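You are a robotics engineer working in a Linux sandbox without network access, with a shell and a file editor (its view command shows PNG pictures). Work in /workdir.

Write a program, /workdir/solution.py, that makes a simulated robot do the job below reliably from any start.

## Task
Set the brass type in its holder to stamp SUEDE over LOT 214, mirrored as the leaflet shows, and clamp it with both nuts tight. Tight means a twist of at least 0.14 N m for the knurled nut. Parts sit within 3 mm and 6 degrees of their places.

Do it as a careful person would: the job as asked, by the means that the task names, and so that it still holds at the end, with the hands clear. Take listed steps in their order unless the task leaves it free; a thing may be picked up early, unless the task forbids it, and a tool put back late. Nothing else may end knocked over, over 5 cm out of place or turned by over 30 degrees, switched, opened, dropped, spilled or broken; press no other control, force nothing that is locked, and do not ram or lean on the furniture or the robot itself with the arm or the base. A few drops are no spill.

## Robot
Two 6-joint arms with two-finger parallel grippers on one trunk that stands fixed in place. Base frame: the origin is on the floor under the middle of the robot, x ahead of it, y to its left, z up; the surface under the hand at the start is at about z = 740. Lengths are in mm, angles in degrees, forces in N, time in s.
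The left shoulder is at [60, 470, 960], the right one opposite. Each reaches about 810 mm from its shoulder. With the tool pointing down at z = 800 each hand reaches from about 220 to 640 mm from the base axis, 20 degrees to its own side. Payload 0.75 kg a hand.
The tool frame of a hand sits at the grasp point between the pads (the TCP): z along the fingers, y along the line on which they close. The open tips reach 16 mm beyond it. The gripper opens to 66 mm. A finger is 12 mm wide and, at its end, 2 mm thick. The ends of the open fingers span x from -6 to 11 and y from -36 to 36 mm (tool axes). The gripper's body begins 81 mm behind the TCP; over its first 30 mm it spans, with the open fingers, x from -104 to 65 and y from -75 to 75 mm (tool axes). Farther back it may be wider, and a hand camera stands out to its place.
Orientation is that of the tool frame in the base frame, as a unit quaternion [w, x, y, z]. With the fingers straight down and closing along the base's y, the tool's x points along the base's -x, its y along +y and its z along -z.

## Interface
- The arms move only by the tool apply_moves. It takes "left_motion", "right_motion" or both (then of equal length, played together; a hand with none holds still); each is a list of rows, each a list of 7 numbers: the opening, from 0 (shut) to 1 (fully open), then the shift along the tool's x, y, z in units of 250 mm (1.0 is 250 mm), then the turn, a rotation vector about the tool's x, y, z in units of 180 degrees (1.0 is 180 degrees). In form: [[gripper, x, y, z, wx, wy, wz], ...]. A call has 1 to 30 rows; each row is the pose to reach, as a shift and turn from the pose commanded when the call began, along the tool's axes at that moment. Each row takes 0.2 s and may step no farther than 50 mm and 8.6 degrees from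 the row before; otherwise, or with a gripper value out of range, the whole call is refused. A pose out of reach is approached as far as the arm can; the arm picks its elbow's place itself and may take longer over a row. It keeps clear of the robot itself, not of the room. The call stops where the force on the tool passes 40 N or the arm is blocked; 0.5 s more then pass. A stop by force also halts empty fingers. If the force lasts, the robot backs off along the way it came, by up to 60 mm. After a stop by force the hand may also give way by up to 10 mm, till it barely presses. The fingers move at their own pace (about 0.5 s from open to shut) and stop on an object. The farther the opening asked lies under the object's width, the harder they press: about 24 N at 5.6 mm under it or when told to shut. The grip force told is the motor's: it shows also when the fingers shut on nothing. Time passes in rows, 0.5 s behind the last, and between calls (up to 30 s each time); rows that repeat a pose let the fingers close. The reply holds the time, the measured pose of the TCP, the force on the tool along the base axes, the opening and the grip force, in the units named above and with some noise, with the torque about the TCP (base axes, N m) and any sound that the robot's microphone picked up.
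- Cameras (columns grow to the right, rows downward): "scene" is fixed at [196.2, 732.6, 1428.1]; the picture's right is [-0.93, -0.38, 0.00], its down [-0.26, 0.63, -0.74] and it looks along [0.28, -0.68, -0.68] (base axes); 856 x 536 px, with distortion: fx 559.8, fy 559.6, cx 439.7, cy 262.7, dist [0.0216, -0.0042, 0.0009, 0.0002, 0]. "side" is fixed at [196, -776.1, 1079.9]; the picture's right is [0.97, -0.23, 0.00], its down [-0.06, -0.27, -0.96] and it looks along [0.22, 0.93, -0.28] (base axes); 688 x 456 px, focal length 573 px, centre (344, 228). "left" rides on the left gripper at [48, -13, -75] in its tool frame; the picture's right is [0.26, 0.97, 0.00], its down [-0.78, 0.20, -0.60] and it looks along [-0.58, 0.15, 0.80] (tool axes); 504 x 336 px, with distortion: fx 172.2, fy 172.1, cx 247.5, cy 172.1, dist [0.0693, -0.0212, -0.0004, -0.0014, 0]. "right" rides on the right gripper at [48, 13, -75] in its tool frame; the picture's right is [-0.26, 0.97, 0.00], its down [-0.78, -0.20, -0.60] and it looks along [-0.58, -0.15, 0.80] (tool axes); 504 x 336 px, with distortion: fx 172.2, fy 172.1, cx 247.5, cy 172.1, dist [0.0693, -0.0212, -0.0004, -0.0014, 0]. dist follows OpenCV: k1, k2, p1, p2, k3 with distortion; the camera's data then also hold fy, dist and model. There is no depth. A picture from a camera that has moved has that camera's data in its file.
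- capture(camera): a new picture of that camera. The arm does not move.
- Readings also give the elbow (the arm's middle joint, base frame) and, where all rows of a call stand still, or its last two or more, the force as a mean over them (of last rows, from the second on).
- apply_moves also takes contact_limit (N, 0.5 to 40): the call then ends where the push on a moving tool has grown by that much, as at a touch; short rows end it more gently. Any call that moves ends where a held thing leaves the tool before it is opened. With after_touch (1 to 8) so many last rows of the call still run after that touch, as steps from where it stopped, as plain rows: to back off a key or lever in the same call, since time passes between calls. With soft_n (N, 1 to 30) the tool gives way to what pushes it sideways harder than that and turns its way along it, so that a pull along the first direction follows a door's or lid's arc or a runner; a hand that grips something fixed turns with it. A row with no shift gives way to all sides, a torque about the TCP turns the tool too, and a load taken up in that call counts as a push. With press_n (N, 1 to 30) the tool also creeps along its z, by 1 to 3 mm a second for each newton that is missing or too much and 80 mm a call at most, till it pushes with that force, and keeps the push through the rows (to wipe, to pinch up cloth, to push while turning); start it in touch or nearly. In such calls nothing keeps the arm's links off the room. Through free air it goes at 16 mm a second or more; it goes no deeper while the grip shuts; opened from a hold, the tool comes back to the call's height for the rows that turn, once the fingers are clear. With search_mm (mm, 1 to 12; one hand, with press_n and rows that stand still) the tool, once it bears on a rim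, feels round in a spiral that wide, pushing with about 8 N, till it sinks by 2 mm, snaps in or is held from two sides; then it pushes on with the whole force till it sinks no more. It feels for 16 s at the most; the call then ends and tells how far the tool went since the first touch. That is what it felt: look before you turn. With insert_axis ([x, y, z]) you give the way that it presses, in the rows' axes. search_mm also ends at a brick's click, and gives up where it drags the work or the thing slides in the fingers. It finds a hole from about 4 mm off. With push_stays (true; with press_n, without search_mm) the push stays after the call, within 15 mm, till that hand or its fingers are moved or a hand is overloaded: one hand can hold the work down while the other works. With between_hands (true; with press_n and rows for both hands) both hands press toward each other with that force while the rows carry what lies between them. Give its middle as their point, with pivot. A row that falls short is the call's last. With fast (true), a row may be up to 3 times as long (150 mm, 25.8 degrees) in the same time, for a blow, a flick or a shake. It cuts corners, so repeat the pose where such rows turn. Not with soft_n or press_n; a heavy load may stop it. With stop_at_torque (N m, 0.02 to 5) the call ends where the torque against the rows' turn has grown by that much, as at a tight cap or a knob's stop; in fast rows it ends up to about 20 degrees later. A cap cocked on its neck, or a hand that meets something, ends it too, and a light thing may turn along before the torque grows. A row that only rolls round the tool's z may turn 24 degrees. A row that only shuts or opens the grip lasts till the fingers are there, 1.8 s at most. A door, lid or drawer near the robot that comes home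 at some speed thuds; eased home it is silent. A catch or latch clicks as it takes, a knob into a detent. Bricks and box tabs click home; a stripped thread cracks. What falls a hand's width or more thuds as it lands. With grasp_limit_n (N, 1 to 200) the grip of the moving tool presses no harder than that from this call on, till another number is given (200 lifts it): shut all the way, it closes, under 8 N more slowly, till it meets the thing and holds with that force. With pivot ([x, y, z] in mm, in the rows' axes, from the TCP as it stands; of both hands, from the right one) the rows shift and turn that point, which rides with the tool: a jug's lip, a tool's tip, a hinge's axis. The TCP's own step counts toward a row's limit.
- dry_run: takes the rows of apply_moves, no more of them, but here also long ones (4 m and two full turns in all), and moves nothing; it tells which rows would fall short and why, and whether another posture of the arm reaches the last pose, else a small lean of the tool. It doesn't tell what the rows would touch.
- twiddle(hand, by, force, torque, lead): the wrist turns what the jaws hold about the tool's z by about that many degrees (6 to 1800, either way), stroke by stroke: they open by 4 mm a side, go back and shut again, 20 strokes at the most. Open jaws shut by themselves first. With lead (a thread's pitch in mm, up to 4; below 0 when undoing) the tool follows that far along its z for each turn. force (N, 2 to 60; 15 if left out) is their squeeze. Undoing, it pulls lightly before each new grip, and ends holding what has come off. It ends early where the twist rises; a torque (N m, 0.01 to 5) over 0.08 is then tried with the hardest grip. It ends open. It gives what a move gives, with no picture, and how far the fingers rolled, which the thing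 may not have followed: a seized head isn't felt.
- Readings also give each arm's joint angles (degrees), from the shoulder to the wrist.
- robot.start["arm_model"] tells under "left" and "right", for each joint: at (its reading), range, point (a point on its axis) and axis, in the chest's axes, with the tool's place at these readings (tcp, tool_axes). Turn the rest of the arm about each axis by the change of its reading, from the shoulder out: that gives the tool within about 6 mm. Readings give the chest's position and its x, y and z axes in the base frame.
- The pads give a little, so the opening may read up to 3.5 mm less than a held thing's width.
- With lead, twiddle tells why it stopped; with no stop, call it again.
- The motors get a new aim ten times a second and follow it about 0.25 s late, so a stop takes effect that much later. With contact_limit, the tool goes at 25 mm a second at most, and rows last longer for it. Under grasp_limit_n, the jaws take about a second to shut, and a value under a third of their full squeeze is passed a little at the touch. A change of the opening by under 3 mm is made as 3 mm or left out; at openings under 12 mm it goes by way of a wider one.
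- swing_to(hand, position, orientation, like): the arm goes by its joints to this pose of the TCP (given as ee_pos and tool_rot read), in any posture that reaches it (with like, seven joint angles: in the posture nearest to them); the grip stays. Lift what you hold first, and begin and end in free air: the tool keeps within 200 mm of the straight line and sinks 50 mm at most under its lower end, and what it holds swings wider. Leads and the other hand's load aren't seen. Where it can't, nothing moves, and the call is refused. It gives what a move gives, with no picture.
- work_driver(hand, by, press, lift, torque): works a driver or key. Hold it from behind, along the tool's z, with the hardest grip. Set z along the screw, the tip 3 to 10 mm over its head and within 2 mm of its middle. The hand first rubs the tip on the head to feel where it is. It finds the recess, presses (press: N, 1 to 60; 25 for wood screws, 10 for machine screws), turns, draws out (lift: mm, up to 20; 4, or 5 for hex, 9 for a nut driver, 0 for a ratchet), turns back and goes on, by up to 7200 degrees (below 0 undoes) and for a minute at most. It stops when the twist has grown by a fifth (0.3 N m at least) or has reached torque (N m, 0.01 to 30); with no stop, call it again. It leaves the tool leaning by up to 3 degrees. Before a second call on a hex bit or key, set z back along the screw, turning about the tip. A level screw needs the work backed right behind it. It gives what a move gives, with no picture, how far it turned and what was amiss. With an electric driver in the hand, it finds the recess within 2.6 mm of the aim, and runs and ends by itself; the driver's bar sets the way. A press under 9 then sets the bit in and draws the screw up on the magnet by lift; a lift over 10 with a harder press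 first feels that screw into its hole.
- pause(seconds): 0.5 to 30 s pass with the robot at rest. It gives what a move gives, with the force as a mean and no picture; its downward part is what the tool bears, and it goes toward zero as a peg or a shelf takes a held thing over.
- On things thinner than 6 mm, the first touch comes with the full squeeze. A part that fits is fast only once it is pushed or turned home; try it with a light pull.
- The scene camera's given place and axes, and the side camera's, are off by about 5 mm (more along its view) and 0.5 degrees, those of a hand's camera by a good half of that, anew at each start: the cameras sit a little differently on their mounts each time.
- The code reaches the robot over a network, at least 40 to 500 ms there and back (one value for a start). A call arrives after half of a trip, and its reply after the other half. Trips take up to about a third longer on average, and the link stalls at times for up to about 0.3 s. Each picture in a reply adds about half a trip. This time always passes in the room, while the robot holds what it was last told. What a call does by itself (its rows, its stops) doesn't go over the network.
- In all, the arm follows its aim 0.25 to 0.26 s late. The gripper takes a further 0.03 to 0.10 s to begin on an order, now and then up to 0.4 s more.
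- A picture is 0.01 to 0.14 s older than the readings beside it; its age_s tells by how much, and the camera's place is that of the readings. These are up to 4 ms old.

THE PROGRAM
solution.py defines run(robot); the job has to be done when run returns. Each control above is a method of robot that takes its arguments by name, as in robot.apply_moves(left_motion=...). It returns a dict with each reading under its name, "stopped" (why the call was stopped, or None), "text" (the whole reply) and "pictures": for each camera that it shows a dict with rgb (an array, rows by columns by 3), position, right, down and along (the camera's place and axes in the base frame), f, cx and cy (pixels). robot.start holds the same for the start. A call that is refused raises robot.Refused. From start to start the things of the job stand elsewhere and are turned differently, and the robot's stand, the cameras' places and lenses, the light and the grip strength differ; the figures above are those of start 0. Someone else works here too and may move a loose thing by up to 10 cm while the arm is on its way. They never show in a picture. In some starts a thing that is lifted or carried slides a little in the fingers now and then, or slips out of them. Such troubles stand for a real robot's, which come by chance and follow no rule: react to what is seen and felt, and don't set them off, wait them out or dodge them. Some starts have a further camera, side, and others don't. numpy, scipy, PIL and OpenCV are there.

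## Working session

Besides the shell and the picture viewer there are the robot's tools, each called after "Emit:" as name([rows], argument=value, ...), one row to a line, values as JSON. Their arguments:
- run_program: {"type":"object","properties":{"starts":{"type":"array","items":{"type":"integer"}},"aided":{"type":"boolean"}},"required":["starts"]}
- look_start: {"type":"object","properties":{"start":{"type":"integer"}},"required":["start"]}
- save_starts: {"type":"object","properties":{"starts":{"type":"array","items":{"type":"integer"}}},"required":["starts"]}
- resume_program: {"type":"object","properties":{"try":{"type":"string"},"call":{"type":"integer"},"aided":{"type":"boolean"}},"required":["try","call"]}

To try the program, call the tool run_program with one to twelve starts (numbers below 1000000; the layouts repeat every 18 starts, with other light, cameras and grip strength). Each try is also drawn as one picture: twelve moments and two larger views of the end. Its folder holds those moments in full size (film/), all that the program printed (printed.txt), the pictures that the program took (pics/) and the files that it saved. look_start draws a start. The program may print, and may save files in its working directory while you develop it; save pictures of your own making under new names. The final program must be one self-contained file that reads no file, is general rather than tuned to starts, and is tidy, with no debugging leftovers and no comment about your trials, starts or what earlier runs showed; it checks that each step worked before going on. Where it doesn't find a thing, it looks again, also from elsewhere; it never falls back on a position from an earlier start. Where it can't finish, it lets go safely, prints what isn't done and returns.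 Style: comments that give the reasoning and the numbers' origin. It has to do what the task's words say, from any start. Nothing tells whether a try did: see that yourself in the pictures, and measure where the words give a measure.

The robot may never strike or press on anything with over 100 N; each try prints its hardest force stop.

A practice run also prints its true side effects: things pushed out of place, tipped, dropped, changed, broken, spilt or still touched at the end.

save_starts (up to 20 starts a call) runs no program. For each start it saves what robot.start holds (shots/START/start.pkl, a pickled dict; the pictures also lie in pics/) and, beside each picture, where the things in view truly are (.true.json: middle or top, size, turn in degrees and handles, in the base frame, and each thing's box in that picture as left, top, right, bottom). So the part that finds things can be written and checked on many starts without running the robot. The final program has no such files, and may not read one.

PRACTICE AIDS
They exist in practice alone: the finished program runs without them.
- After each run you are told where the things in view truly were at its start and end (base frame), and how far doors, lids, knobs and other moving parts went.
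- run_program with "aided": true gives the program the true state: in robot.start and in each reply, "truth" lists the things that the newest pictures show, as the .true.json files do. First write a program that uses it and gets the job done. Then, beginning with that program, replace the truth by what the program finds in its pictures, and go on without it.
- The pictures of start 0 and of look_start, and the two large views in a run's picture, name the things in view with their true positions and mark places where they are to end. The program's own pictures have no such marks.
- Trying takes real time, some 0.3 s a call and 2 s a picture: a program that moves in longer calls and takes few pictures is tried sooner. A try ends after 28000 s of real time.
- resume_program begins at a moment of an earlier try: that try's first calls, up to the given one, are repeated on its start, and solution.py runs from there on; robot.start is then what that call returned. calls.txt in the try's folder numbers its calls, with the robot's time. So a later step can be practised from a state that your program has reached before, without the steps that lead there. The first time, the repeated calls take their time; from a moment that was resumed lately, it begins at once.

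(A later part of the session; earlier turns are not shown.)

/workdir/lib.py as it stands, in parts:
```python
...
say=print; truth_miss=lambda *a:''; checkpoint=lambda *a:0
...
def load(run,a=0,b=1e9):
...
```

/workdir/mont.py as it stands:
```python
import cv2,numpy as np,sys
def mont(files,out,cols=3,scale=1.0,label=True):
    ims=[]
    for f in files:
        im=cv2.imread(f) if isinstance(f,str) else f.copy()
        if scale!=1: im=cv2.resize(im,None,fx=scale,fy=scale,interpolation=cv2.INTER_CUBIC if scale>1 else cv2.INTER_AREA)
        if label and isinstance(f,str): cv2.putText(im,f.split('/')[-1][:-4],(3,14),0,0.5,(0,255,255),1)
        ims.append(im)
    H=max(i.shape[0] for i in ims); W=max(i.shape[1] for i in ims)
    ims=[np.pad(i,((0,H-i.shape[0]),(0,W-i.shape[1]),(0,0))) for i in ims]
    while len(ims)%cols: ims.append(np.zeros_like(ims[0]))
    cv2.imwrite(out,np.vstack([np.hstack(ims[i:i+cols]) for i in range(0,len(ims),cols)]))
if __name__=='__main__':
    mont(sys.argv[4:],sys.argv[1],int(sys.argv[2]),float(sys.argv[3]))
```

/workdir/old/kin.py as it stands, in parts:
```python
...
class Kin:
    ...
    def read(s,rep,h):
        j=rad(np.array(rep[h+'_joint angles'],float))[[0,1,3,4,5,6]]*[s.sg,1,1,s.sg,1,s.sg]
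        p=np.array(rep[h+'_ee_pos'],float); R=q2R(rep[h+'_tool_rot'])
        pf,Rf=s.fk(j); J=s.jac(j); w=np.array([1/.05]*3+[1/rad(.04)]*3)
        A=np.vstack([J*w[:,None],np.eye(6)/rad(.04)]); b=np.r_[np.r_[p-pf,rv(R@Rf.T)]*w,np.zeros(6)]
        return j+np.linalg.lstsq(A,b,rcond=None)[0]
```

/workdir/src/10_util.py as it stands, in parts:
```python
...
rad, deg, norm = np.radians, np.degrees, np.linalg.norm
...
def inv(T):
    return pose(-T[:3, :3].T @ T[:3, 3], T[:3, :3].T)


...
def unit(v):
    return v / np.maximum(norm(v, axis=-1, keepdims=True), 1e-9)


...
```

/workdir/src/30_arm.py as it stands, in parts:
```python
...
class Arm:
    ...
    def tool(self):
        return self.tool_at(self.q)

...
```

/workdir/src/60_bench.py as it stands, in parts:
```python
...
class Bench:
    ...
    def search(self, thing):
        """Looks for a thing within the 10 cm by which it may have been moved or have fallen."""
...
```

View /workdir/o.png

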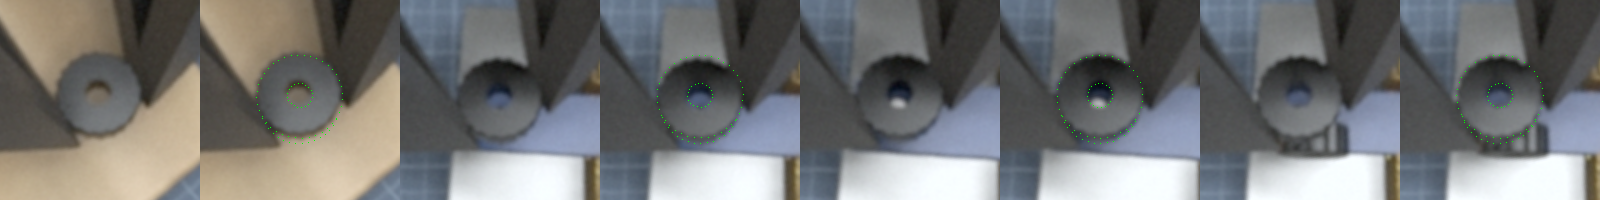

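```bash
cd /workdir && ls runs | tail -40 | tr '\n' ' '; cat > m67.py <<'E'
exec(open('/workdir/lib.py').read())
import re
rows=[]
for run in sorted(glob.glob('runs/04[2-9]*')+glob.glob('runs/05*')):
    try: L=open(run+'/say.txt').read().split('\n')
    except: continue
    d=pickle.load(open(run+'/log.pkl','rb')); VM={m['call']:m for m in d['views']}
    prev=None
    for i,l in enumerate(L):
        m=re.match(r'\[(\d+) \d+s\]   load (\S+) \[(.*?)\] \[(.*?)\] (\S+) gap \S+ true\[(.*?)\]',l)
        if not m: continue
        c=int(m[1]); name=m[2]; sh=np.array(m[3].split(),float); tr=np.array(m[6].split(),float)
        lifted='slide' in L[i-1]
        if name=='bar': continue
        v=VM[c]; tool=v['T']@inv(v['cam']); P=(tool@v['load'][1])[:3,3]; ang=deg(np.arccos(-unit(P-v['T'][:3,3])[2]))
        if not lifted: ref=tr[2]; acc=0; continue
        fits=np.array(re.search(r'slide \[(.*?)\]',L[i-1])[1].split(),float).reshape(3,2)
        acc+=sh[2]
        rows.append((run[5:],c,name,ang,sh[2],tr[2]+acc,fits,float(L[i-1].split()[-1]),sh[0]))
print(len(rows))
for r in rows:
    if r[4]>1.5 or r[5]>2.2: print(r[0],r[1],r[2],'ang %.0f est %.1f true~%.1f'%r[3:6],r[6].ravel(),r[7],'dx',r[8])
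print(np.histogram([r[3] for r in rows],range(0,90,5))[0])
E
python3 m67.py
```

```text
040_start21 040_start24 040_start26 040_start27 040_start28 040_start29 041_start18 041_start30 041_start31 041_start32 041_start33 041_start34 042_start1 042_start17 042_start3 042_start5 043_start17 044_start17 045_start10 045_start3 045_start6 045_start8 046_start3 047_start3 048_start6 049_start3 050_start11 050_start12 050_start13 050_start9 051_start11 051_start14 051_start15 051_start16 051_start35 052_start3 052_start37 052_start38 052_start41 052_start6 717
042_start1 466 spacer ang 17 est 1.6 true~2.0 [1.65 0.56 2.39 0.57 2.81 0.56] 0.55 dx 0.0
042_start1 468 spacer ang 17 est 0.0 true~2.3 [0.29 0.67 0.8  0.68 1.3  0.65] 0.67 dx 0.08
042_start3 85 S ang 10 est 3.5 true~1.6 [3.5  0.76 4.12 0.77 4.68 0.76] 0.8 dx 0.02
042_start5 561 4 ang 20 est 3.9 true~3.6 [3.85 0.49 4.   0.5  4.23 0.5 ] 0.48 dx 0.0
042_start5 834 nut ang 24 est 1.6 true~-0.3 [1.63 0.4  1.77 0.39 1.9  0.39] 0.39 dx 0.0
045_start10 97 S ang 7 est 1.9 true~-0.1 [1.86 0.7  2.84 0.71 3.86 0.7 ] 0.68 dx 0.0
045_start3 86 S ang 10 est 4.3 true~2.5 [4.32 0.78 5.24 0.8  5.86 0.8 ] 0.7 dx 0.02
045_start3 88 S ang 9 est -0.0 true~2.6 [0.15 0.82 0.78 0.82 1.63 0.81] 0.84 dx 0.15
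045_start3 310 L ang 22 est 0.1 true~2.5 [1.71 0.65 1.8  0.65 1.91 0.66] 0.58 dx 0.7
045_start6 282 spacer ang 26 est 0.0 true~2.9 [1.45 0.49 1.86 0.5  2.28 0.48] 0.49 dx 0.6
045_start6 284 spacer ang 26 est 0.0 true~2.5 [0.67 0.51 1.01 0.51 6.33 0.36] 0.49 dx 0.22
045_start6 374 4 ang 30 est 2.6 true~3.8 [2.65 0.62 2.88 0.62 3.07 0.61] 0.67 dx 0.0
045_start6 376 4 ang 29 est -0.0 true~3.3 [0.33 0.61 0.44 0.6  6.67 0.29] 0.62 dx 0.34
045_start6 386 4 ang 29 est -0.0 true~3.2 [-0.33  0.6  -0.08  0.59  6.2   0.28] 0.58 dx 0.03
045_start6 579 nut ang 16 est 2.1 true~0.2 [2.08 0.4  2.46 0.39 2.98 0.38] 0.4 dx 0.0
050_start12 242 L ang 21 est 2.8 true~3.5 [2.79 0.56 2.92 0.56 3.16 0.57] 0.54 dx 0.0
050_start12 244 L ang 20 est -0.0 true~2.9 [0.24 0.51 1.12 0.5  7.13 0.41] 0.52 dx 0.5
050_start13 191 E ang 28 est 2.3 true~2.6 [2.29 0.64 2.39 0.64 2.48 0.64] 0.65 dx 0.0
050_start13 193 E ang 27 est -0.1 true~2.2 [-0.17  0.58  0.02  0.57  1.26  0.55] 0.58 dx 0.19
050_start13 243 O ang 20 est 3.3 true~3.4 [3.27 0.63 3.44 0.63 3.59 0.63] 0.64 dx 0.0
050_start13 245 O ang 20 est -0.0 true~3.7 [-0.13  0.67 -0.02  0.67  4.43  0.36] 0.67 dx -0.0
051_start11 252 E ang 33 est 1.9 true~-0.0 [1.9  0.47 2.05 0.47 2.25 0.47] 0.46 dx -0.0
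051_start11 291 O ang 29 est 1.9 true~1.2 [1.93 0.48 2.06 0.47 7.04 0.32] 0.48 dx 0.0
051_start14 122 U ang 11 est 3.1 true~2.8 [3.07 0.79 3.37 0.79 3.63 0.79] 0.64 dx -0.0
051_start14 124 U ang 10 est 0.0 true~2.5 [0.22 0.8  0.51 0.79 0.79 0.79] 0.8 dx -0.03
051_start14 233 L ang 28 est -0.0 true~2.3 [0.85 0.59 1.05 0.6  1.77 0.58] 0.6 dx 0.45
051_start14 235 L ang 27 est -0.0 true~2.6 [-0.11  0.47  1.13  0.47  7.58  0.29] 0.48 dx -0.04
051_start14 254 O ang 16 est 3.2 true~3.9 [3.17 0.7  3.36 0.69 3.55 0.69] 0.64 dx 0.0
051_start14 256 O ang 16 est -0.0 true~3.2 [0.06 0.76 0.23 0.75 0.42 0.75] 0.76 dx 0.04
051_start14 297 spacer ang 29 est 2.8 true~1.9 [2.76 0.67 3.02 0.67 3.18 0.65] 0.75 dx 0.0
051_start14 299 spacer ang 28 est -0.0 true~2.4 [0.04 0.61 0.24 0.6  0.43 0.55] 0.61 dx 0.06
052_start3 180 E ang 9 est 1.9 true~0.8 [1.9  0.8  2.54 0.81 3.19 0.81] 0.78 dx -0.0
052_start3 195 E ang 13 est 3.4 true~3.2 [3.42 0.69 3.82 0.69 4.27 0.69] 0.72 dx 0.0
052_start3 197 E ang 13 est -0.0 true~3.1 [0.42 0.68 1.1  0.68 3.09 0.65] 0.72 dx 0.38
052_start3 348 4 ang 18 est 4.2 true~3.0 [4.24 0.61 4.39 0.61 4.5  0.6 ] 0.5 dx 0.0
052_start3 350 4 ang 18 est 0.0 true~3.5 [0.2  0.61 0.37 0.61 0.55 0.61] 0.61 dx 0.07
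052_start37 130 type ang 12 est 4.4 true~-0.1 [4.44 0.68 5.46 0.73 6.27 0.76] 0.74 dx -0.01
052_start37 308 type ang 78 est 2.1 true~2.1 [2.13 0.6  2.18 0.6  6.18 0.27] 0.4 dx -0.0
052_start37 403 2 ang 9 est 3.5 true~2.2 [3.53 0.67 4.12 0.69 4.61 0.69] 0.73 dx 0.0
052_start37 405 2 ang 8 est -0.0 true~2.2 [0.21 0.61 1.21 0.62 2.85 0.6 ] 0.63 dx 0.13
052_start6 179 E ang 35 est 0.0 true~2.2 [0.02 0.71 0.04 0.71 2.85 0.45] 0.71 dx 0.01
052_start6 586 nut ang 15 est 2.6 true~-0.1 [2.65 0.41 3.01 0.41 3.44 0.41] 0.38 dx 0.0
052_start6 647 nut ang 67 est -0.1 true~2.5 [-1.1   0.46  1.78  0.63  4.95  0.05] 0.44 dx -1.48
[  0 109  76  78 113 205  49  28  16  17   7   7   2   3   4   3   0]
```

```bash
cd /workdir && cat src/50_find.py && sed -n 1,180p src/40_shapes.py
```

```text
# ---------------------------------------------------------------- finding things from above

class Plan:
    """A raster over the table; rows run along y, columns along x."""

    def __init__(self, low, high, cell):
        self.cell = cell
        self.xy = np.stack(np.meshgrid(*(np.arange(a, b, cell) for a, b in zip(low, high))), -1)

    def at_height(self, z):
        return np.dstack([self.xy, np.full(self.xy.shape[:2], z)])

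    def painted(self, views, material, z, screen=None):
        """The share of a material at height z; near and steep views count most."""
        points, total, weight = self.at_height(z), 0, 1e-12
        for view in views:
            uv, sight = view.pixels(points), view.eye - points
            w = view.sees(uv) * (100 * sight[..., 2] / (sight ** 2).sum(-1)) ** 4
            if screen:
                w *= ~screen.hides(points.reshape(-1, 3), view.eye).reshape(w.shape)
            total, weight = total + w * sample(view.classes[material], uv), weight + w
        return (total / weight / 255).astype(np.float32)

    def mean_over(self, shares, outline):
        """For each cell, the mean of the shares within an outline about it."""
        half = int(abs(outline).max() / self.cell) + 1
        kernel = np.zeros((2 * half + 1, 2 * half + 1), np.uint8)
        cv2.fillPoly(kernel, [np.int32((outline / self.cell + half) * 16)], 1, shift=4)
        return cv2.filter2D(shares, -1, np.float32(kernel / kernel.sum()), borderType=cv2.BORDER_CONSTANT)

    def best_place(self, patches, yaws, allowed, z):
        """The pose at which patches (shares, weight, x0, x1, y0, y1) sum highest, and that sum."""
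        best = -np.inf, None
        for degrees in yaws:
            R = about(Z, degrees)
            score = allowed * sum(weight * self.mean_over(shares, rectangle(*span) @ R[:2, :2].T)
                                  for shares, weight, *span in patches)
            if score.max() > best[0]:
                best = score.max(), pose([*self.xy.reshape(-1, 2)[score.argmax()], z], R)
        return best[::-1]

    def spots(self, layers, allowed, least):
        """Places, best first, where a patch the size of a piece stands out in one of the layers."""
        score, ring = 0, circle(44, corners=16)
        for shares in layers:
            round_it = np.array([self.mean_over(shares, circle(10, *xy)) for xy in ring])
            strip = np.minimum(round_it[:8], round_it[8:]).max(0)       # goes on at both sides
            score = np.maximum(score, self.mean_over(shares, circle(16)) - np.maximum(round_it.mean(0), strip))
        score = cv2.GaussianBlur(score, (0, 0), 3 / self.cell)
        peaks = allowed & (score > least) & (score == ndimage.maximum_filter(score, int(24 / self.cell)))
        return list(self.xy[peaks][np.argsort(-score[peaks])])


def windows(image, size):
    """All size x size cuts of a square image, one to a row, and each one's offset in cells."""
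    cuts = np.lib.stride_tricks.sliding_window_view(image, (size, size))
    steps = np.arange(len(cuts)) - (len(cuts) - 1) / 2
    return np.float32(cuts.reshape(-1, size * size)), np.stack(np.meshgrid(steps, steps), -1).reshape(-1, 2)


def square(size, cell):
    steps = (np.arange(size) - (size - 1) / 2) * cell
    return np.dstack([*np.meshgrid(steps, steps), np.zeros((size, size))])


# ---- types, by their glyphs

def face_picture(views, T, size, cell):
    """How pale the plane of a type's face is, averaged over the views that show it."""
    points, total, weight = apply(T, square(size, cell) + FACE * Z), 0, 1e-9
    for view in views:
        uv, sight = view.pixels(points), view.eye - T[:3, 3]
        w = view.sees(uv) * max(100 * sight @ T[:3, 2] / (sight @ sight), 0) ** 4
        total, weight = total + w * (sample(view.rgb, uv) @ [0, 1, -0.6]), weight + w
    return total / weight


@functools.lru_cache(None)
def stencil(name, degrees, size, cell):
    """A glyph with zero mean and unit norm over its face, and that face."""
    R, drawn = about(Z, degrees)[:2, :2], []
    for loops in (GLYPHS[name], [rectangle(0.9 - WIDTH[name] / 2, WIDTH[name] / 2 - 0.9, -7.3, 7.3)]):
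        fine = np.zeros((6 * size, 6 * size), np.float32)
        cv2.fillPoly(fine, [np.int32((loop @ R.T / cell + size / 2) * 6) for loop in loops], 1)
        drawn.append(cv2.resize(cv2.GaussianBlur(fine, (0, 0), 2 / cell), (size, size),
                                interpolation=cv2.INTER_AREA).ravel())
    glyph, face = drawn[0], np.float32(drawn[1] > 0.5)
    return unit((glyph - glyph @ face / face.sum()) * face), face


def likeness(cuts, choices, size, cell):
    """Correlation of each cut with each (name, degrees); faint pictures count less."""
    glyphs, faces = (np.array(a).T for a in zip(*(stencil(*c, size, cell) for c in choices)))
    area = faces.sum(0)
    return cuts @ glyphs / np.sqrt(cuts ** 2 @ faces - (cuts @ faces) ** 2 / area + 5 ** 2 * area)


def glyph_match(views, name, T):
    return likeness(face_picture(views, T, 56, 0.4).reshape(1, -1), [(name, 0)], 56, 0.4).item()


def read_face(views, T, yaws, freedom):
    """The type whose face lies in the plane of T's and within 9 mm of it, scored by its glyph."""
    choices = [(name, degrees) for name in SORTS for degrees in yaws]
    cuts, offsets = windows(face_picture(views, T, 56, 0.75), 32)
    scores = likeness(cuts, choices, 32, 0.75)
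    found = []
    for k in np.argsort(-scores.max(0))[:6]:
        name, degrees = choices[k]
        guess = T @ pose([*offsets[scores[:, k].argmax()] * 0.75, 0], about(Z, degrees))
        for flip in (0, 180) if name == "S" else (0,):      # an S nearly fits upside down
            fitted = refine(views, SHAPES[name], guess @ pose(R=about(Z, flip)), freedom, (3, 2, 2, 2))[0]
            found.append(Thing(name, fitted, score=glyph_match(views, name, fitted)))
    return max(found, key=lambda thing: thing.score)


# ---- anything in any posture, by its outline

def resting_ups(shape):
    """The directions, in its own axes, that point up when a shape lies on a flat top."""
    if len(shape.parts) == 1:
        return [Z, X]
    foot, body = shape.parts
    return [Z, X, unit(np.array([0, body.z1 - foot.z1, -(FOOT - BODY) / 2])), -Z]


def resting(shape, up, xy, ground, degrees=0):
    """The pose with that direction up and the lowest point on the ground."""
    axis = np.cross(up, Z) if abs(up[2]) < 0.999 else X
    R = about(Z, degrees) @ turn(unit(axis) * np.arccos(np.clip(up[2], -1, 1)))
    return pose([*xy, ground - (shape.corners @ up).min()], R)


def leaning_ups(shape):
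    """Further directions, about 22 degrees apart; a half turn about z changes no outline."""
    if len(shape.parts) == 1:
        return [about(Y, a) @ Z for a in (22, 45, 68)]
    return [about(Z, b) @ about(Y, a) @ Z for a, count in ((22, 3), (45, 6), (68, 8), (90, 8), (112, 8), (135, 4))
            for b in np.arange(count) * 180 / count]


def colours(views, thing):
    """The share of each material on a thing, over the views that show it."""
    points = np.vstack([solid.mean(0) + k * (solid - solid.mean(0)) for solid in thing.solids for k in (0.4, 0.7)])
    pixels = [view.pixels(points) for view in views]
    pixels = [(view, uv[view.sees(uv)]) for view, uv in zip(views, pixels)]
    count = 255 * max(sum(len(uv) for _, uv in pixels), 1)
    return {material: sum(sample(view.classes[material], uv).sum() for view, uv in pixels if len(uv)) / count
            for material in views[0].classes}


def looks_like(views, thing):
    share = colours(views, thing)
    return {"type": share["gold"] > 0.15 and share["brass"] > 0.4,
            "nut": share["steel"] > 0.5 and share["gold"] < 0.15,
            "spacer": share["grey"] > 0.2 and share["gold"] < 0.15,
            "bar": max(share["blue"], share["mat"]) > 0.6}[thing.kind]


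def outline_scores(views, shape, material, poses):
    """How well each pose's outline, shifted by up to 10 mm, covers the material; and the shifts."""
    centre, size, cell, scores = poses[0][:3, 3], 48, 1.25, 0
    corners = [np.array([apply(T, part.corners) for T in poses]) for part in shape.parts]
    bar = 0.3 if material == "grey" else 0.5        # the spacer's sides mirror the mat
    for view in views:
        uv, eye = view.pixels(square(size + 16, cell) + centre), view.eye - centre
        shares = (sample(view.classes[material], uv) / 255 - bar) * view.sees(uv)
        cuts, offsets = windows(shares * unit(eye)[2], size)
        drawn = np.zeros((len(poses), size, size), np.uint8)
        for part in corners:
            sight = part - view.eye
            flat = (eye[:2] - sight[..., :2] * eye[2] / sight[..., 2:]) / cell + (size - 1) / 2
            for canvas, points in zip(drawn, np.int32(flat * 16)):
                cv2.fillConvexPoly(canvas, cv2.convexHull(points), 1, shift=4)
        scores = scores + cuts @ np.float32(drawn.reshape(len(poses), -1).T)
    return scores, offsets * cell


def find_posture(views, name, xy, grounds):
    """A nut, the spacer or an unread type near xy, however it lies; scored by its edges."""
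    shapes = list(BLANKS.values()) if name == "type" else [SHAPES[name]]
    material = {"type": "brass", "spacer": "grey", "nut": "steel"}[name]
    typical, found = shapes[len(shapes) // 2], []
    for ups, keep in ((resting_ups(typical), 5), (leaning_ups(typical), 4)):
        level = len(ups) == len(resting_ups(typical))
        poses = [resting(typical, up, xy, ground, degrees)
                 for ground in grounds for up in ups for degrees in range(0, 360, 15)]
        scores, offsets = outline_scores(views, typical, material, poses)
        chosen = []
        for k in np.argsort(-scores.max(0)):
            guess = shifted(poses[k], [*offsets[scores[:, k].argmax()], 0])
            if all(abs(guess[:3, :3] - T[:3, :3])[:, 2].max() > 0.3 or abs(guess[2, 3] - T[2, 3]) > 8
                   or (name != "nut" and abs(guess[:3, 0] @ T[:3, 0]) < 0.92) for T in chosen):
                chosen.append(guess)
                if len(chosen) == keep:
                    break
        for guess, shape in itertools.product(chosen, shapes):
            up = guess[2, :3]
            guess = shifted(guess, Z * ((typical.corners @ up).min() - (shape.corners @ up).min()))
            T, score = refine(views, shape, guess, FLAT if level else LOOSE, axes=np.eye(3))
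            found.append(Thing(name, T, shape, score * (1 if level else 0.85)))
    return max(found, key=lambda thing: thing.score)


# ---------------------------------------------------------------- shapes

def outline_marks(outline, z, spacing):
    """Points along a closed outline at height z, each with the outline's direction there."""
    corners = np.c_[outline, np.full(len(outline), z)]
    return np.vstack([line_marks(a, b, spacing) for a, b in zip(corners, np.roll(corners, -1, 0))])


def line_marks(a, b, spacing):
    a, b = np.asarray(a, float), np.asarray(b, float)
    count = max(round(norm(b - a) / spacing), 1)
    return np.c_[a + np.outer((np.arange(count) + 0.5) / count, b - a), [unit(b - a)] * count]


def rectangle(x0, x1, y0, y1):
    return np.array([[x0, y0], [x1, y0], [x1, y1], [x0, y1]], float)


def circle(diameter, x=0.0, y=0.0, corners=20):
    a = np.arange(corners) * 2 * np.pi / corners
    return np.c_[x + np.cos(a) * diameter / 2, y + np.sin(a) * diameter / 2]


class Prism:
    """A convex outline (anticlockwise) drawn up from z0 to z1."""

    def __init__(self, outline, z0, z1):
        self.outline, self.z0, self.z1 = outline, z0, z1
        self.corners = np.vstack([np.c_[outline, np.full(len(outline), z)] for z in (z0, z1)])
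        sides = unit(np.roll(outline, -1, 0) - outline)[:, ::-1] * [1, -1]
        self.normals = np.vstack([np.c_[sides, np.zeros(len(sides))], Z, -Z])
        self.offsets = (self.corners @ self.normals.T).max(0)

    def edges(self, spacing):
        uprights = self.outline if len(self.outline) == 4 else []
        return np.vstack([outline_marks(self.outline, z, spacing) for z in (self.z0, self.z1)]
                         + [line_marks([*c, self.z0], [*c, self.z1], spacing) for c in uprights])

    def distance(self, points):
        """Beyond the nearest face; negative inside."""
        return (points @ self.normals.T - self.offsets).max(-1)

    def hides(self, points, eye):
        """Whether the lines of sight from the eye to the points pass through the solid."""
        room, rate = self.offsets - 0.15 - points @ self.normals.T, (eye - points) @ self.normals.T
        reach = room / np.where(abs(rate) < 1e-9, 1e-9, rate)
        return np.where(rate < 0, reach, 0).max(1) < np.where(rate >= 0, reach, 1).min(1)


class Shape:
    """Convex parts, and marks (point and direction) on the edges that a picture shows."""

    def __init__(self, parts, marks):
        self.parts, self.marks = parts, np.vstack(marks)
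        self.corners = np.vstack([part.corners for part in parts])

    def distance(self, points):
        return np.min([part.distance(points) for part in self.parts], axis=0)

    def hides(self, points, eye):
        return np.any([part.hides(points, eye) for part in self.parts], axis=0)


def box(x0, x1, y0, y1, z0, z1):
    return Prism(rectangle(x0, x1, y0, y1), z0, z1)


# Each sort's width (mm) and its mirrored glyph, traced from close pictures: outlines in tenths
# of a mm about the middle of the face, holes after a "/". B and 7 are spares, known only so
# that they are not taken for something else.
SORTS = {
    "S": (20, "-13,67 -41,56 -42,26 -19,36 -4,40 12,37 16,30 8,21 -21,6 -39,-8 -47,-25 -48,-37 "
              "-40,-52 -25,-62 0,-68 18,-67 46,-54 46,-22 21,-38 7,-42 -9,-40 -15,-32 -7,-20 "
              "24,-4 40,9 47,23 48,35 41,49 28,59 11,66"),
    "U": (22, "-70,67 -70,-17 -68,-32 -55,-50 -28,-64 0,-67 28,-64 55,-50 68,-32 70,-17 70,67 "
              "38,67 37,-21 28,-34 0,-40 -28,-34 -37,-21 -38,67"),
    "E": (19, "49,67 -49,67 -49,40 15,40 15,13 -47,13 -47,-12 15,-12 15,-41 -50,-41 -50,-67 49,-67"),
    "D": (22, "75,67 3,67 -22,62 -48,50 -64,36 -75,11 -75,-11 -62,-38 -43,-54 -17,-64 10,-67 75,-67"
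              "/41,40 -4,39 -26,31 -41,12 -41,-12 -26,-30 -2,-39 41,-41"),
    "L": (15, "51,67 17,67 17,-41 -52,-41 -52,-67 51,-67"),
    "O": (18, "0,67 -30,62 -54,48 -70,26 -76,0 -70,-26 -54,-48 -30,-62 0,-67 30,-62 54,-48 70,-26 "
              "76,0 70,26 54,48 30,62/0,41 -23,35 -40,20 -46,0 -40,-20 -23,-35 0,-41 23,-35 40,-20 "
              "46,0 40,20 23,35"),
    "T": (16, "-67,67 -67,41 -17,41 -17,-67 17,-67 17,41 67,41 67,67"),
    "2": (15, "50,54 24,66 1,67 -15,63 -34,50 -43,30 -41,11 -31,-10 -6,-41 -53,-41 -53,-67 55,-67 "
              "55,-58 8,-10 -5,7 -8,18 -5,32 8,38 24,36 50,19"),
    "1": (12, "-18,67 -18,-67 18,-67 18,67"),
    "4": (17, "-41,67 -41,0 -57,-2 -57,-27 -41,-28 -41,-67 -6,-67 -6,-28 58,-27 58,-11 -23,67"
              "/-7,14 7,-1 -7,-1"),
    "B": (21, "57,67 -5,67 -22,64 -40,51 -46,35 -38,8 -54,-7 -59,-26 -52,-48 -36,-60 -12,-67 57,-67"
              "/24,-12 -12,-12 -24,-26 -15,-39 24,-41/24,40 -3,40 -12,28 -2,15 24,14"),
    "7": (15, "-54,67 -54,59 17,-67 47,-56 -8,41 54,41 54,67"),
}
GLYPHS = {name: [np.array([p.split(",") for p in loop.split()], float) / 10
                 for loop in outlines.split("/")] for name, (_, outlines) in SORTS.items()}
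WIDTH = {"spacer": 9, **{name: width for name, (width, _) in SORTS.items()}}

# All further sizes were measured in pictures located on the grid.
BODY, FOOT, FOOT_HEIGHT, FACE = 16.0, 22.0, 7.8, 12.7       # FACE: glyph over a type's middle
NUT, NUT_HEIGHT = 22.0, 9.0
BAR_WIDTH, BAR_HEIGHT, STUD_X, STUD_HEIGHT = 20.6, 5.0, 82.0, 14.0
HOLDER_TOP, POCKET_END, POCKET_DEPTH, ROW_Y = MAT_Z + 23.7, 51.7, 8.0, 19.3
BOARD_TOP, BAR_ON_REST = MAT_Z + 10, MAT_Z + 18.3


def piece_shape(width, bottom, top, glyph=()):
    """A body on a wider foot, x along the row. Bevels make it look 0.2 mm smaller all round."""
    x, body, foot, step = width / 2 - 0.2, BODY / 2 - 0.2, FOOT / 2 - 0.2, bottom + FOOT_HEIGHT
    parts = [box(-x, x, -foot, foot, bottom, step), box(-x, x, -body, body, step, top)]
    marks = np.vstack([part.edges(1.8) for part in parts])
    marks = marks[(abs(marks[:, 2] - step) > 0.01) | (abs(marks[:, 1]) > body - 0.01)]
    return Shape(parts, [marks] + [outline_marks(loop, FACE, 0.9) for loop in glyph])


def nut_shape():
    disc = Prism(circle(NUT - 0.4), -NUT_HEIGHT / 2, NUT_HEIGHT / 2)
    return Shape([disc], [disc.edges(1.8)] + [outline_marks(circle(6.2), z, 1) for z in (disc.z0, disc.z1)])


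def bar_shape():
    bar = box(-95, 95, -BAR_WIDTH / 2, BAR_WIDTH / 2, -BAR_HEIGHT / 2, BAR_HEIGHT / 2)
    return Shape([bar], [bar.edges(4)] + [outline_marks(circle(7, x), bar.z1, 1) for x in (-STUD_X, STUD_X)])


def rest_shape():
    """The bar's wooden rest, about the bar's middle: a base and two cross-pieces."""
    parts = [box(-104, 104, -20, 20, -18.3, -14)] + [box(x - 6, x + 6, -20, 20, -18.3, -2.5) for x in (-55, 55)]
    return Shape(parts, [parts[0].edges(50)])


def holder_shape():
    """Origin on top, between the studs; the red stripe lies toward -y."""
    block = box(-98, 98, -45.7, 39.5, MAT_Z - HOLDER_TOP, 0)
    studs = [Prism(circle(5.6, x, corners=12), 0, STUD_HEIGHT) for x in (-STUD_X, STUD_X)]
    marks = [outline_marks(block.outline, 0, 4), outline_marks(rectangle(-40, 40, -42.7, -35.7), 0.3, 1.5)]
    marks += [outline_marks(rectangle(-POCKET_END, POCKET_END, y - 11.75, y + 11.75), 0, 4)
              for y in (-ROW_Y, ROW_Y)]
    return Shape([block] + studs, marks + [outline_marks(stud.outline, stud.z1, 2) for stud in studs])


SHAPES = {name: piece_shape(WIDTH[name], -13, 10.6, GLYPHS[name]) for name in SORTS}
SHAPES.update(spacer=piece_shape(9, -10, 9.8), nut=nut_shape(), bar=bar_shape(), rest=rest_shape(),
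              holder=holder_shape())
BLANKS = {width: piece_shape(width, -13, 10.6) for width in (12, 15, 17, 19, 22)}


class Thing:
    """A shape at a pose. A type whose glyph has not been read yet is named "type"."""

    def __init__(self, name, T, shape=None, score=1.0):
        self.name, self.T, self.shape, self.score = name, T, shape or SHAPES[name], score
        self.kind = "type" if name in SORTS else name

    @property
    def at(self):
        return self.T[:3, 3]

    @property
    def corners(self):
        return apply(self.T, self.shape.corners)

    @property
    def solids(self):
        return [apply(self.T, part.corners) for part in self.shape.parts]

    def moved(self, by):
        return Thing(self.name, by @ self.T, self.shape, self.score)

    def distance(self, points):
        return self.shape.distance(apply(inv(self.T), points))

    def hides(self, points, eye):
        return self.shape.hides(apply(inv(self.T), points), apply(inv(self.T), eye))

    def beside(self, xy):
        """How far points lie outside its outline from above; negative inside."""
        outline = Prism(cv2.convexHull(np.float32(self.corners[:, :2]))[:, 0].astype(float), 0, 1)
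        return (xy @ outline.normals[:-2, :2].T - outline.offsets[:-2]).max(-1)
```

```bash
cd /workdir && cat src/30_arm.py && sed -n 1,110p src/20_camera.py
```

```text
# ---------------------------------------------------------------- the arm

# From arm_model: upper arm (300 mm long, cranked by 59.55), forearm, wrist to TCP.
UPPER, CRANK, FOREARM, HAND = 305.85, np.arctan2(59.55, 300), 300.0, 199.8
# Joints: heading, shoulder, elbow, forearm roll, wrist pitch, wrist roll. These limits stay
# inside the real ones, and off the stretched elbow and the straight wrist.
LOWEST, HIGHEST = rad([-150, -40, 29, -100, 14, -168]), rad([150, 67.5, 165, 100, 120, 168])
OPEN = 66.0
TRUNK_X = 180.0     # by dry_run, the robot keeps its hands ahead of x = 171 at the most
# Small turns, the smallest first.
TWISTS = np.array([turn(v) for v in sorted(rad(list(itertools.product(np.arange(-3, 4) * 0.6, repeat=3))), key=norm)])


def joint_frames(shoulder, q):
    """Tool pose, and each joint's axis and a point on it."""
    heading = turn(Z * q[0])
    elbow = shoulder + heading @ [np.sin(q[1] + CRANK), 0, np.cos(q[1] + CRANK)] * UPPER
    fore = heading @ turn(Y * (q[1] + q[2] - np.pi / 2))
    wrist = elbow + fore[:, 0] * FOREARM
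    hand = fore @ turn(X * q[3]) @ turn(Y * q[4])
    R = (hand @ turn(X * q[5]))[:, ::-1] * [-1, 1, 1]
    axes = np.array([Z, heading[:, 1], heading[:, 1], fore[:, 0], hand[:, 1], hand[:, 0]])
    points = np.array([shoulder, shoulder, elbow, wrist, wrist, wrist])
    return pose(wrist + hand[:, 0] * HAND, R), axes, points


def solve_joints(shoulder, T):
    """Elbow-up joint angles for tool poses (..., 4, 4); NaN where out of reach."""
    R = T[..., :3, :3]
    wrist = T[..., :3, 3] - R[..., 2] * HAND - shoulder
    out, span = norm(wrist[..., :2], axis=-1), norm(wrist, axis=-1)
    cosine = (UPPER ** 2 + span ** 2 - FOREARM ** 2) / (2 * UPPER * span)
    upper = np.arctan2(out, wrist[..., 2]) - np.arccos(np.where(cosine < 1, cosine, np.nan))
    fore = np.arctan2(out - UPPER * np.sin(upper), wrist[..., 2] - UPPER * np.cos(upper))
    heading = np.arctan2(wrist[..., 1], wrist[..., 0])
    c, s = np.cos(heading), np.sin(heading)
    ahead = np.stack([c * np.sin(fore), s * np.sin(fore), np.cos(fore)], -1)
    side = np.stack([-s, c, 0 * c], -1)
    M = np.stack([ahead, side, np.cross(ahead, side)], -2) @ R
    return np.stack([heading, upper - CRANK, fore - upper + CRANK,
                     np.arctan2(M[..., 1, 2], -M[..., 2, 2]), np.arccos(M[..., 0, 2].clip(-1, 1)),
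                     np.arctan2(M[..., 0, 1], -M[..., 0, 0])], -1)


def weight_torques(q):
    """Rough gravity torque on each joint (N m), for links of 0.8, 0.7 and 0.9 kg."""
    q1, q2, q3, q4 = (q[..., j] for j in range(1, 5))
    level, steep = np.sin(q1 + q2), -np.cos(q1 + q2)
    hand = 0.79 * (level * np.cos(q4) - steep * np.cos(q3) * np.sin(q4))
    elbow = 3.68 * level + hand
    return np.stack([0 * q1, 6.0 * np.sin(q1 + CRANK) + elbow, elbow,
                     -0.79 * level * np.sin(q3) * np.sin(q4),
                     0.79 * (level * np.cos(q3) * np.cos(q4) - steep * np.sin(q4)), 0 * q1], -1)


class Arm:
    """One arm with its camera. Poses are true ones, in the frame of the mat's grid.

    The readings differ from the truth by joint offsets, wrist sag, the camera's seat and the
    grid's phase; all are fitted to the camera poses that the grid gives.
    """

    # Unknowns and their expected sizes: 6 joint offsets, wrist sag (per N m), the camera's
    # turn and shift on its seat, the shoulder's shift against the grid.
    SPREAD = np.r_[rad([0.7, 0.5, 0.5, 3, 3, 3, 0.1, 0.3, 0.3, 0.3]), 3.5, 3.5, 3.5, 30, 30, 1.5]
    TYPICAL = np.r_[np.zeros(6), rad(-0.2), np.zeros(9)]

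    def __init__(self, robot, name):
        self.robot, self.name = robot, name
        self.side = 1.0 if name == "left" else -1.0
        start = robot.start
        model, chest = start["arm_model"][name], np.array(start["chest position"], float)
        self.shoulder = np.round(chest) + model["point"][1]
        self.gains = white_balance(start["pictures"][name]["rgb"])
        # The camera's nominal seat, as the robot's description gives it.
        right, along = [0.2561 * self.side, 0.9667, 0], [-0.5768, 0.153 * self.side, 0.8024]
        self.seat = pose([48.1, -12.8 * self.side, -74.2],
                         nearest_rotation(np.array([right, np.cross(along, right), along]).T))
        self.fit, self.sightings = self.TYPICAL.copy(), []
        self.drift = np.zeros(3)        # what the last close picture left unexplained
        self.bias = np.zeros((2, 6))    # learnt corrections of the friction band's two edges
        self.trim = np.zeros(3)         # a further shift of the aim, learnt at one place
        self.opening = OPEN
        self.take(start)
        self.command = self.nominal(self.q - self.band(self.q).mean(0))

    # ---- kinematics and calibration

    def nominal(self, q):
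        return joint_frames(self.shoulder, q)[0]

    def joint_errors(self, q):
        return self.fit[:6] + self.fit[6] * weight_torques(q) * [0, 0, 0, 1, 1, 0]

    def tool_at(self, q):
        return shifted(self.nominal(q + self.joint_errors(q)), self.fit[13:] + self.drift)

    @property
    def tool(self):
        return self.tool_at(self.q)

    @property
    def camera(self):
        """The camera's true pose in the tool frame."""
        return pose(self.seat[:3, 3] + self.fit[10:13], turn(self.fit[7:10]) @ self.seat[:3, :3])

    def joints_for(self, T):
        q = solve_joints(self.shoulder + self.fit[13:] + self.drift, T)
        return q - self.joint_errors(q)

    def slack(self, T):
        """Degrees left to the nearest joint limit at tool poses T; negative if out of reach.

        The trunk is a limit too; 3 mm from it count as a degree.
        """
        q = self.joints_for(T)
        ahead = (T[..., 0, :3] @ PALM_CORNERS.T).min(-1) + T[..., 0, 3] - self.fit[13] - TRUNK_X
        return np.nan_to_num(np.minimum(deg(np.minimum(q - LOWEST, HIGHEST - q).min(-1)), ahead / 3), nan=-99)

    def calibrate(self):
        """Robust least squares over the sightings, to about 0.3 mm and 0.1 degrees each."""
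        self.drift = np.zeros(3)
        precision = np.r_[np.full(3, 1 / 0.3), np.full(3, 1 / rad(0.1))]
        for scale in (1e3, 10, 4, 3) if len(self.sightings) < 12 else (3,):
            H, g = np.diag(self.SPREAD ** -2), (self.TYPICAL - self.fit) / self.SPREAD ** 2
            for q, seen in self.sightings:
                T, axes, points = joint_frames(self.shoulder + self.fit[13:], q + self.joint_errors(q))
                C, J = T @ self.camera, np.zeros((6, 16))
                J[:, :6] = np.c_[np.cross(axes, C[:3, 3] - points), axes].T
                J[:, 6] = J[:, 3:5] @ weight_torques(q)[3:5]
                J[3:, 7:10] = J[:3, 10:13] = T[:3, :3]
                J[:3, 13:] = np.eye(3)
                miss = np.r_[wrap(seen[:3, 3] - C[:3, 3], 50), turn_of(seen[:3, :3] @ C[:3, :3].T)]
                J, miss = J * precision[:, None], miss * precision
                w = 1 / (1 + miss @ miss / 6 / scale ** 2)
                H, g = H + w * J.T @ J, g + w * J.T @ miss
            self.fit = self.fit + np.linalg.solve(H, g)

    def look(self):
        """Takes a picture, locates it on the grid if it can, and learns from that."""
        view = View(self.robot.capture(camera=self.name)["pictures"][self.name], self.gains)
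        self.q = solve_joints(self.shoulder, view.T @ inv(self.seat))
        view.q, view.arm = self.q, self
        view.T = self.tool @ self.camera
        view = view.without(finger_solids(self.tool, self.gap))
        rough = len(self.sightings) < 6
        view.located = locate_on_grid(view, rough)
        if view.located is not None:
            self.sightings.append((self.q, view.located))
            while len(self.sightings) > 40:     # the fit needs varied postures: thin out the most alike
                qs = np.array([q for q, _ in self.sightings])
                del self.sightings[(norm(qs[:, None] - qs, axis=-1) + 99 * np.tri(len(qs))).min(1).argmin()]
            self.calibrate()
        self.place(view)
        self.drift = self.drift + (view.T @ inv(self.camera) - self.tool)[:3, 3]
        return view

    def place(self, view):
        """Gives the view its best known pose."""
        view.T = self.tool_at(view.q) @ self.camera
        if view.located is not None:
            view.T = pose(view.eye + wrap(view.located[:3, 3] - view.eye, 50), view.located[:3, :3])

    # ---- readings

    def take(self, reply):
        """Joint angles come in steps of 0.1 degrees; the finer TCP reading sharpens them."""
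        self.reply = reply
        self.gap = reply[self.name + "_finger_gap"]
        q = rad(np.delete(reply[self.name + "_joint angles"], 2)) * np.where(
            [1, 0, 0, 1, 0, 1], -self.side, 1)
        T, axes, points = joint_frames(self.shoulder, q)
        w, x, y, z = reply[self.name + "_tool_rot"]
        miss = np.r_[reply[self.name + "_ee_pos"] - T[:3, 3],
                     turn_of(Rotation.from_quat([x, y, z, w]).as_matrix() @ T[:3, :3].T)]
        precision = np.r_[np.full(3, rad(0.04) / 0.05), np.ones(3)]
        J = np.c_[np.cross(axes, T[:3, 3] - points), axes].T * precision[:, None]
        self.q = q + np.linalg.solve(J.T @ J + np.eye(6), J.T @ (miss * precision))

    # ---- motion

    def band(self, q):
        """Where each joint rests against its aim after rising and after falling.

        Friction and sag both grow with the load; the figures (degrees, and degrees per N m)
        are a line fit to the readings after free moves.
        """
        load = weight_torques(q)
        return self.bias + rad([[-0.17, -0.51, -0.57, -0.11, -0.17, -0.2]
                                + load * [0, 0.11, 0.18, 0.65, 0.4, 0],
                                [0.15, 0.51, 0.36, 0.14, 0.2, 0.14]
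                                + load * [0, 0.28, 0.11, 0.65, 0.4, 0]])

    def aim_for(self, q, way):
        """The command that brings the joints to q, `way` being +1, -1 or 0 (at ease) for each."""
        low, high = self.band(q)
        return shifted(self.nominal(q - (low + high) / 2 + way * (high - low) / 2), self.trim)

    def send(self, commands, opening=None, hold=0, turning=8.2, touching=False, **options):
        """Plays commanded poses as rows, splitting those that step too far.

        Friction alone reads as up to 35 N in a stretched arm. So where a touch is expected, a stop
        on force or at a joint's end is no fault, and the caller judges by where the tool has got to.
        """
        if opening is not None:
            self.opening = float(np.clip(opening, 0, OPEN))
        rows, last = [], self.command
        for T in commands:
            parts = int(max(norm(T[:3, 3] - last[:3, 3]) / 48, angle(T, last) / turning)) + 1
            rows += [between(last, T, (k + 1) / parts) for k in range(parts)]
            last = T
        rows += [last] * hold
        for first in range(0, len(rows), 30):
            steps = [inv(self.command) @ T for T in rows[first:first + 30]]
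            motion = np.round([[self.opening / OPEN, *T[:3, 3] / 250, *turn_of(T[:3, :3]) / np.pi]
                               for T in steps], 4)
            self.take(self.robot.apply_moves(**{self.name + "_motion": motion.tolist()}, **options))
            self.command = self.command @ pose(motion[-1, 1:4] * 250, turn(motion[-1, 4:] * np.pi))
            stopped = self.reply["stopped"]
            if stopped or "out of reach" in self.reply["text"]:
                # The robot has changed the command to the pose that holds the arm where it is.
                # After a stop, that lies about three quarters of the sag over the reading.
                self.command = between(self.nominal(self.q), self.aim_for(self.q, 0), 0.75 if stopped else 1)
                if touching and (not stopped or "force" in stopped):
                    say('  force stop', stopped)  # DEV
                    return
                raise Trouble(f"the {self.name} arm was stopped: {stopped or 'out of reach'}")

    def follow(self, path, opening=None, ease=True, learning=0.35, **options):
        """Goes through joint positions, one a row, leading each joint by its friction.

        With `ease` the aim ends in the middle of the friction band, where nothing creeps, but
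        that last step jolts a stretched arm by millimetres. The band is corrected by a share
        (`learning`) of the miss; 0 suits moves into contact.
        """
        if learning:
            self.trim = np.zeros(3)
        path = np.vstack([self.q, path])
        if np.isnan(path).any():
            raise Trouble("a straight move leaves the arm's reach")
        ways = np.clip(np.diff(path, axis=0) / rad(0.04), -1, 1)
        commands = [self.aim_for(q, way) for q, way in zip(path, [ways[0], *ways])]
        if ease:
            commands += [commands[-1], commands[-1], self.aim_for(path[-1], 0)]
        self.send(commands, opening, touching=not learning, **options)
        miss = self.q - path[-1]
        if learning and abs(miss).max() > rad(3):       # free moves end within a degree
            raise Trouble(f"the {self.name} arm did not get where it was sent")
        last_run = (np.diff(path, axis=0)[::-1] * np.cumprod(ways[::-1] * ways[-1] > 0, axis=0)).sum(0)
        way = ways[-1] * (abs(last_run) > rad(0.25))
        self.bias += learning * miss.clip(-rad(1), rad(1)) * abs(way) * np.where([way > 0, way < 0], 1, 0.55)

    def swing_path(self, start, end):
        """A straight line in joint space, at up to 35 mm and 7 degrees a row."""
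        way = norm((self.tool_at(start) - self.tool_at(end))[:3, 3])
        rows = int(max(way / 35, deg(abs(end - start)).max() / 7)) + 1
        return start + np.outer(np.r_[np.arange(1, rows) / rows, 1 - 0.2 / rows, 1], end - start)

    def line_path(self, start, end, step):
        """A straight line between tool poses, at `step` mm a row; NaN where out of reach."""
        rows = int(max(norm((end - start)[:3, 3]) / step, angle(start, end) / 5)) + 1
        return self.joints_for(np.array([between(start, end, (k + 1) / rows) for k in range(rows)]))

    def swing(self, q, opening=None, **options):
        self.follow(self.swing_path(self.q, q), opening, **options)

    def line(self, T, opening=None, step=12.0, **options):
        self.follow(self.line_path(self.tool, T, step), opening, **options)

    def nudge(self, T, step=2.0):
        """A short, slow line that may end in contact."""
        self.line(T, step=step, ease=False, learning=0)

    def approach(self, T, back, learning=0, **options):
        """Comes to T in a straight line from T shifted by `back`, with every joint moving.

        A joint that stands still is anywhere in its friction band, but one that moves is at the
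        band's edge. So the tool also turns by a degree or two about the TCP on its way.
        """
        starts = np.tile(shifted(T, back), (len(TWISTS), 1, 1))
        starts[:, :3, :3] = TWISTS @ T[:3, :3]
        runs = deg(self.joints_for(T) - self.joints_for(starts))
        start = starts[np.argmax(np.nan_to_num(abs(runs) / [0.4, 0.5, 0.8, 0.8, 0.8, 0.8]).min(1).clip(0, 1))]
        shares = np.r_[0, np.linspace(0, 1, 5 + int(norm(back) / 10))]
        self.follow(np.vstack([self.line_path(self.tool, start, 12),
                               self.joints_for(np.array([between(start, T, s) for s in shares]))]),
                    ease=False, learning=learning, **options)

    def settle(self, T, back, sideways, height, against=0 * Z, **options):
        """Repeats a short approach, which scatters by about 0.7 mm, until the TCP is close to T's.

        The aim is trimmed by the mean miss. A miss along `against` is meant, and doesn't count.
        """
        for tries in range(14):
            self.approach(T, back, **options)
            miss = (self.tool - T)[:3, 3]
            miss -= against * (miss @ against)
            allowance = 1 + 0.2 * max(tries - 3, 0)
            if norm(miss[:2]) < sideways * allowance and abs(miss[2]) < height * allowance:
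                return
            if norm(miss) > 9:
                break
            self.trim = (self.trim - miss / (tries + 1.7)).clip(-5, 5)
        raise Trouble(f"the {self.name} arm does not get to its place")

    def grip(self, opening):
        for _ in range(3):              # a stop on force halts the fingers too
            self.send([], opening, hold=4, touching=True)
            if not self.reply["stopped"]:
                return
        raise Trouble(f"the {self.name} hand is jammed")

    def spin(self, degrees, **options):
        """Rolls the wrist alone, so that the tool's axis stays where it is."""
        parts = int(abs(degrees) / 160) + 1
        for _ in range(parts):
            self.send([self.command @ pose(R=about(Z, degrees / parts))], turning=22, **options)

    @property
    def twist(self):
        """The torque (N m) against a forward spin. It is the roll motor's alone, so only that
        joint's friction is in it: 0.03 on average, scattering by 0.045 from move to move."""
        return -np.dot(self.reply[self.name + "_moment"], self.nominal(self.q)[:3, 2])

    def resync(self):
        """In free air: an absolute move, after which the commanded pose is known again."""
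        self.trim = np.zeros(3)
        T = self.aim_for(self.q, 0)
        x, y, z, w = Rotation.from_matrix(T[:3, :3]).as_quat().tolist()
        self.take(self.robot.swing_to(hand=self.name, position=T[:3, 3].tolist(),
                                      orientation=[w, x, y, z],
                                      like=self.reply[self.name + "_joint angles"]))
        self.command = T


# ---------------------------------------------------------------- pictures

MAT_COLOUR = np.array([0.82, 1.0, 1.23])    # the blue mat's r : g : b under neutral light


def white_balance(rgb):
    """Gains that give the mat, the one large blue thing in view, its neutral colour."""
    c = cv2.GaussianBlur(rgb, (0, 0), 1.5).reshape(-1, 3) + 1.0
    c = c[(c[:, 2] > 1.08 * c[:, 0]) & (c[:, 2] > 1.03 * c[:, 1]) & (c[:, 2] > 50)]
    if len(c) < 500:
        return np.ones(3)
    blueness = c[:, 2] / c[:, 0]
    c = c[blueness > np.percentile(blueness, 40)]
    return MAT_COLOUR / np.median(c / c[:, 1:2], axis=0)


def is_mat(rgb):
    r, g, b = cv2.split(cv2.GaussianBlur(rgb, (0, 0), 1.5) + 4)
    return (b > 1.22 * r) & (b > 1.09 * g) & (g > 1.08 * r) & (b > 35) & (b < 1.55 * g)


def ramp(value, none, full):
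    return np.clip((value - none) / (full - none), 0, 1)


def colour_classes(rgb):
    """How much each pixel looks like each material (0 to 1); brightness counts from the mat's."""
    mat = is_mat(rgb)
    r, g, b = cv2.split(cv2.GaussianBlur(rgb, (0, 0), 0.6) + 6)
    light = r + g + b
    light /= np.median(light[mat]) if mat.sum() > 500 else 330
    yellow, tint = (g - b) / g, np.ptp([r, g, b], axis=0) / g
    gold = ramp(yellow, 0.3, 0.42) * ramp(r / g, 0.85, 0.95) * ramp(r / g, 1.7, 1.5)
    classes = dict(
        mat=mat, gold=gold, red=ramp(r / g, 1.5, 1.9), blue=ramp(b / g, 1.33, 1.45),
        brass=np.maximum(gold, ramp(light, 0.9, 0.7) * ramp(b / r, 1.15, 1.0)),
        steel=np.maximum(ramp(light, 0.85, 0.6) * ramp(tint, 0.4, 0.25) * ramp(yellow, 0.2, 0.1),
                         ramp(light, 1.45, 1.15) * ramp(tint, 0.28, 0.16)),     # black, or gleaming
        grey=ramp(light, 0.8, 1.1) * ramp(tint, 0.28, 0.16),
        wood=ramp(light, 0.9, 1.2) * ramp(yellow, 0.08, 0.14) * ramp(r / g, 1.03, 1.08))
    return {name: (255 * share).astype(np.uint8) for name, share in classes.items()}


def sample(image, uv):
    """The image's values at pixel positions of any shape (..., 2)."""
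    flat = uv.reshape(-1, 2).astype(np.float32)
    grid = np.resize(flat, (len(flat) // 1024 + 1, 1024, 2))    # remap limits the side lengths
    out = cv2.remap(image, grid, None, cv2.INTER_LINEAR, borderMode=cv2.BORDER_REPLICATE)
    return out.reshape(-1, *image.shape[2:])[:len(flat)].reshape(uv.shape[:-1] + image.shape[2:])


class View:
    """A colour-balanced picture with the pose T of its camera."""

    def __init__(self, picture, gains):
        self.rgb = (picture["rgb"] * gains).astype(np.float32)
        self.tone = np.sqrt(self.rgb)                               # evens out dark and bright edges
        self.classes = colour_classes(self.rgb)
        axes = np.array([picture["right"], picture["down"], picture["along"]], float).T
        self.T = pose(picture["position"], nearest_rotation(axes))
        self.f = np.array([picture["f"], picture.get("fy", picture["f"])], float)
        self.c = np.array([picture["cx"], picture["cy"]]) - 0.5     # to array indices
        self.dist = np.array(picture.get("dist", np.zeros(5)), float)
        self.clear = np.ones(self.rgb.shape[:2], np.float32)        # 0 where the fingers are

    @property
    def eye(self):
        return self.T[:3, 3]

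    def pixels(self, points):
        c = (np.asarray(points, float) - self.eye) @ self.T[:3, :3]
        z = np.maximum(c[..., 2], 1e-3)
        x, y = np.clip(c[..., 0] / z, -20, 20), np.clip(c[..., 1] / z, -20, 20)
        r2 = np.minimum(x * x + y * y, 3.4)     # the lens model folds back beyond the corners
        k1, k2, p1, p2, k3 = self.dist
        g = 1 + r2 * (k1 + r2 * (k2 + r2 * k3))
        u = x * g + 2 * p1 * x * y + p2 * (r2 + 2 * x * x)
        v = y * g + 2 * p2 * x * y + p1 * (r2 + 2 * y * y)
        return np.stack([u, v], -1) * self.f + self.c

    def rays(self, uv):
        """Directions of sight in the camera's own axes."""
        K = np.array([[self.f[0], 0, self.c[0]], [0, self.f[1], self.c[1]], [0, 0, 1]])
        xy = cv2.undistortPointsIter(np.asarray(uv, float).reshape(-1, 1, 2), K, self.dist,
                                     None, None, (cv2.TERM_CRITERIA_COUNT, 20, 0))
        return np.c_[xy[:, 0], np.ones(len(xy))]

    def sees(self, uv):
        height, width = self.clear.shape
        inside = (uv > 2).all(-1) & (uv[..., 0] < width - 3) & (uv[..., 1] < height - 3)
        return inside & (sample(self.clear, uv) > 0.99)

    def without(self, solids):
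        """The same view, less what the convex solids (each given by its corners) cover."""
        hidden = np.zeros(self.clear.shape, np.uint8)
        for corners in solids:
            corners = corners[(corners - self.eye) @ self.T[:3, 2] > 4]
            if len(corners) > 2:
                cv2.fillConvexPoly(hidden, cv2.convexHull(self.pixels(corners).astype(np.int32)), 1)
        view = copy.copy(self)
        view.clear = self.clear * (1 - cv2.dilate(hidden, np.ones((3, 3))))
        return view


def grid_ridges(view):
    """Sub-pixel points on the mat's light lines: position, normal and strength."""
    grey = np.log(view.rgb @ np.float32([0.4, 0.4, 0.2]) + 8)
    x, sigma = np.arange(-5.0, 6), 1.15
    bell = np.exp(-x * x / 2 / sigma ** 2)
```

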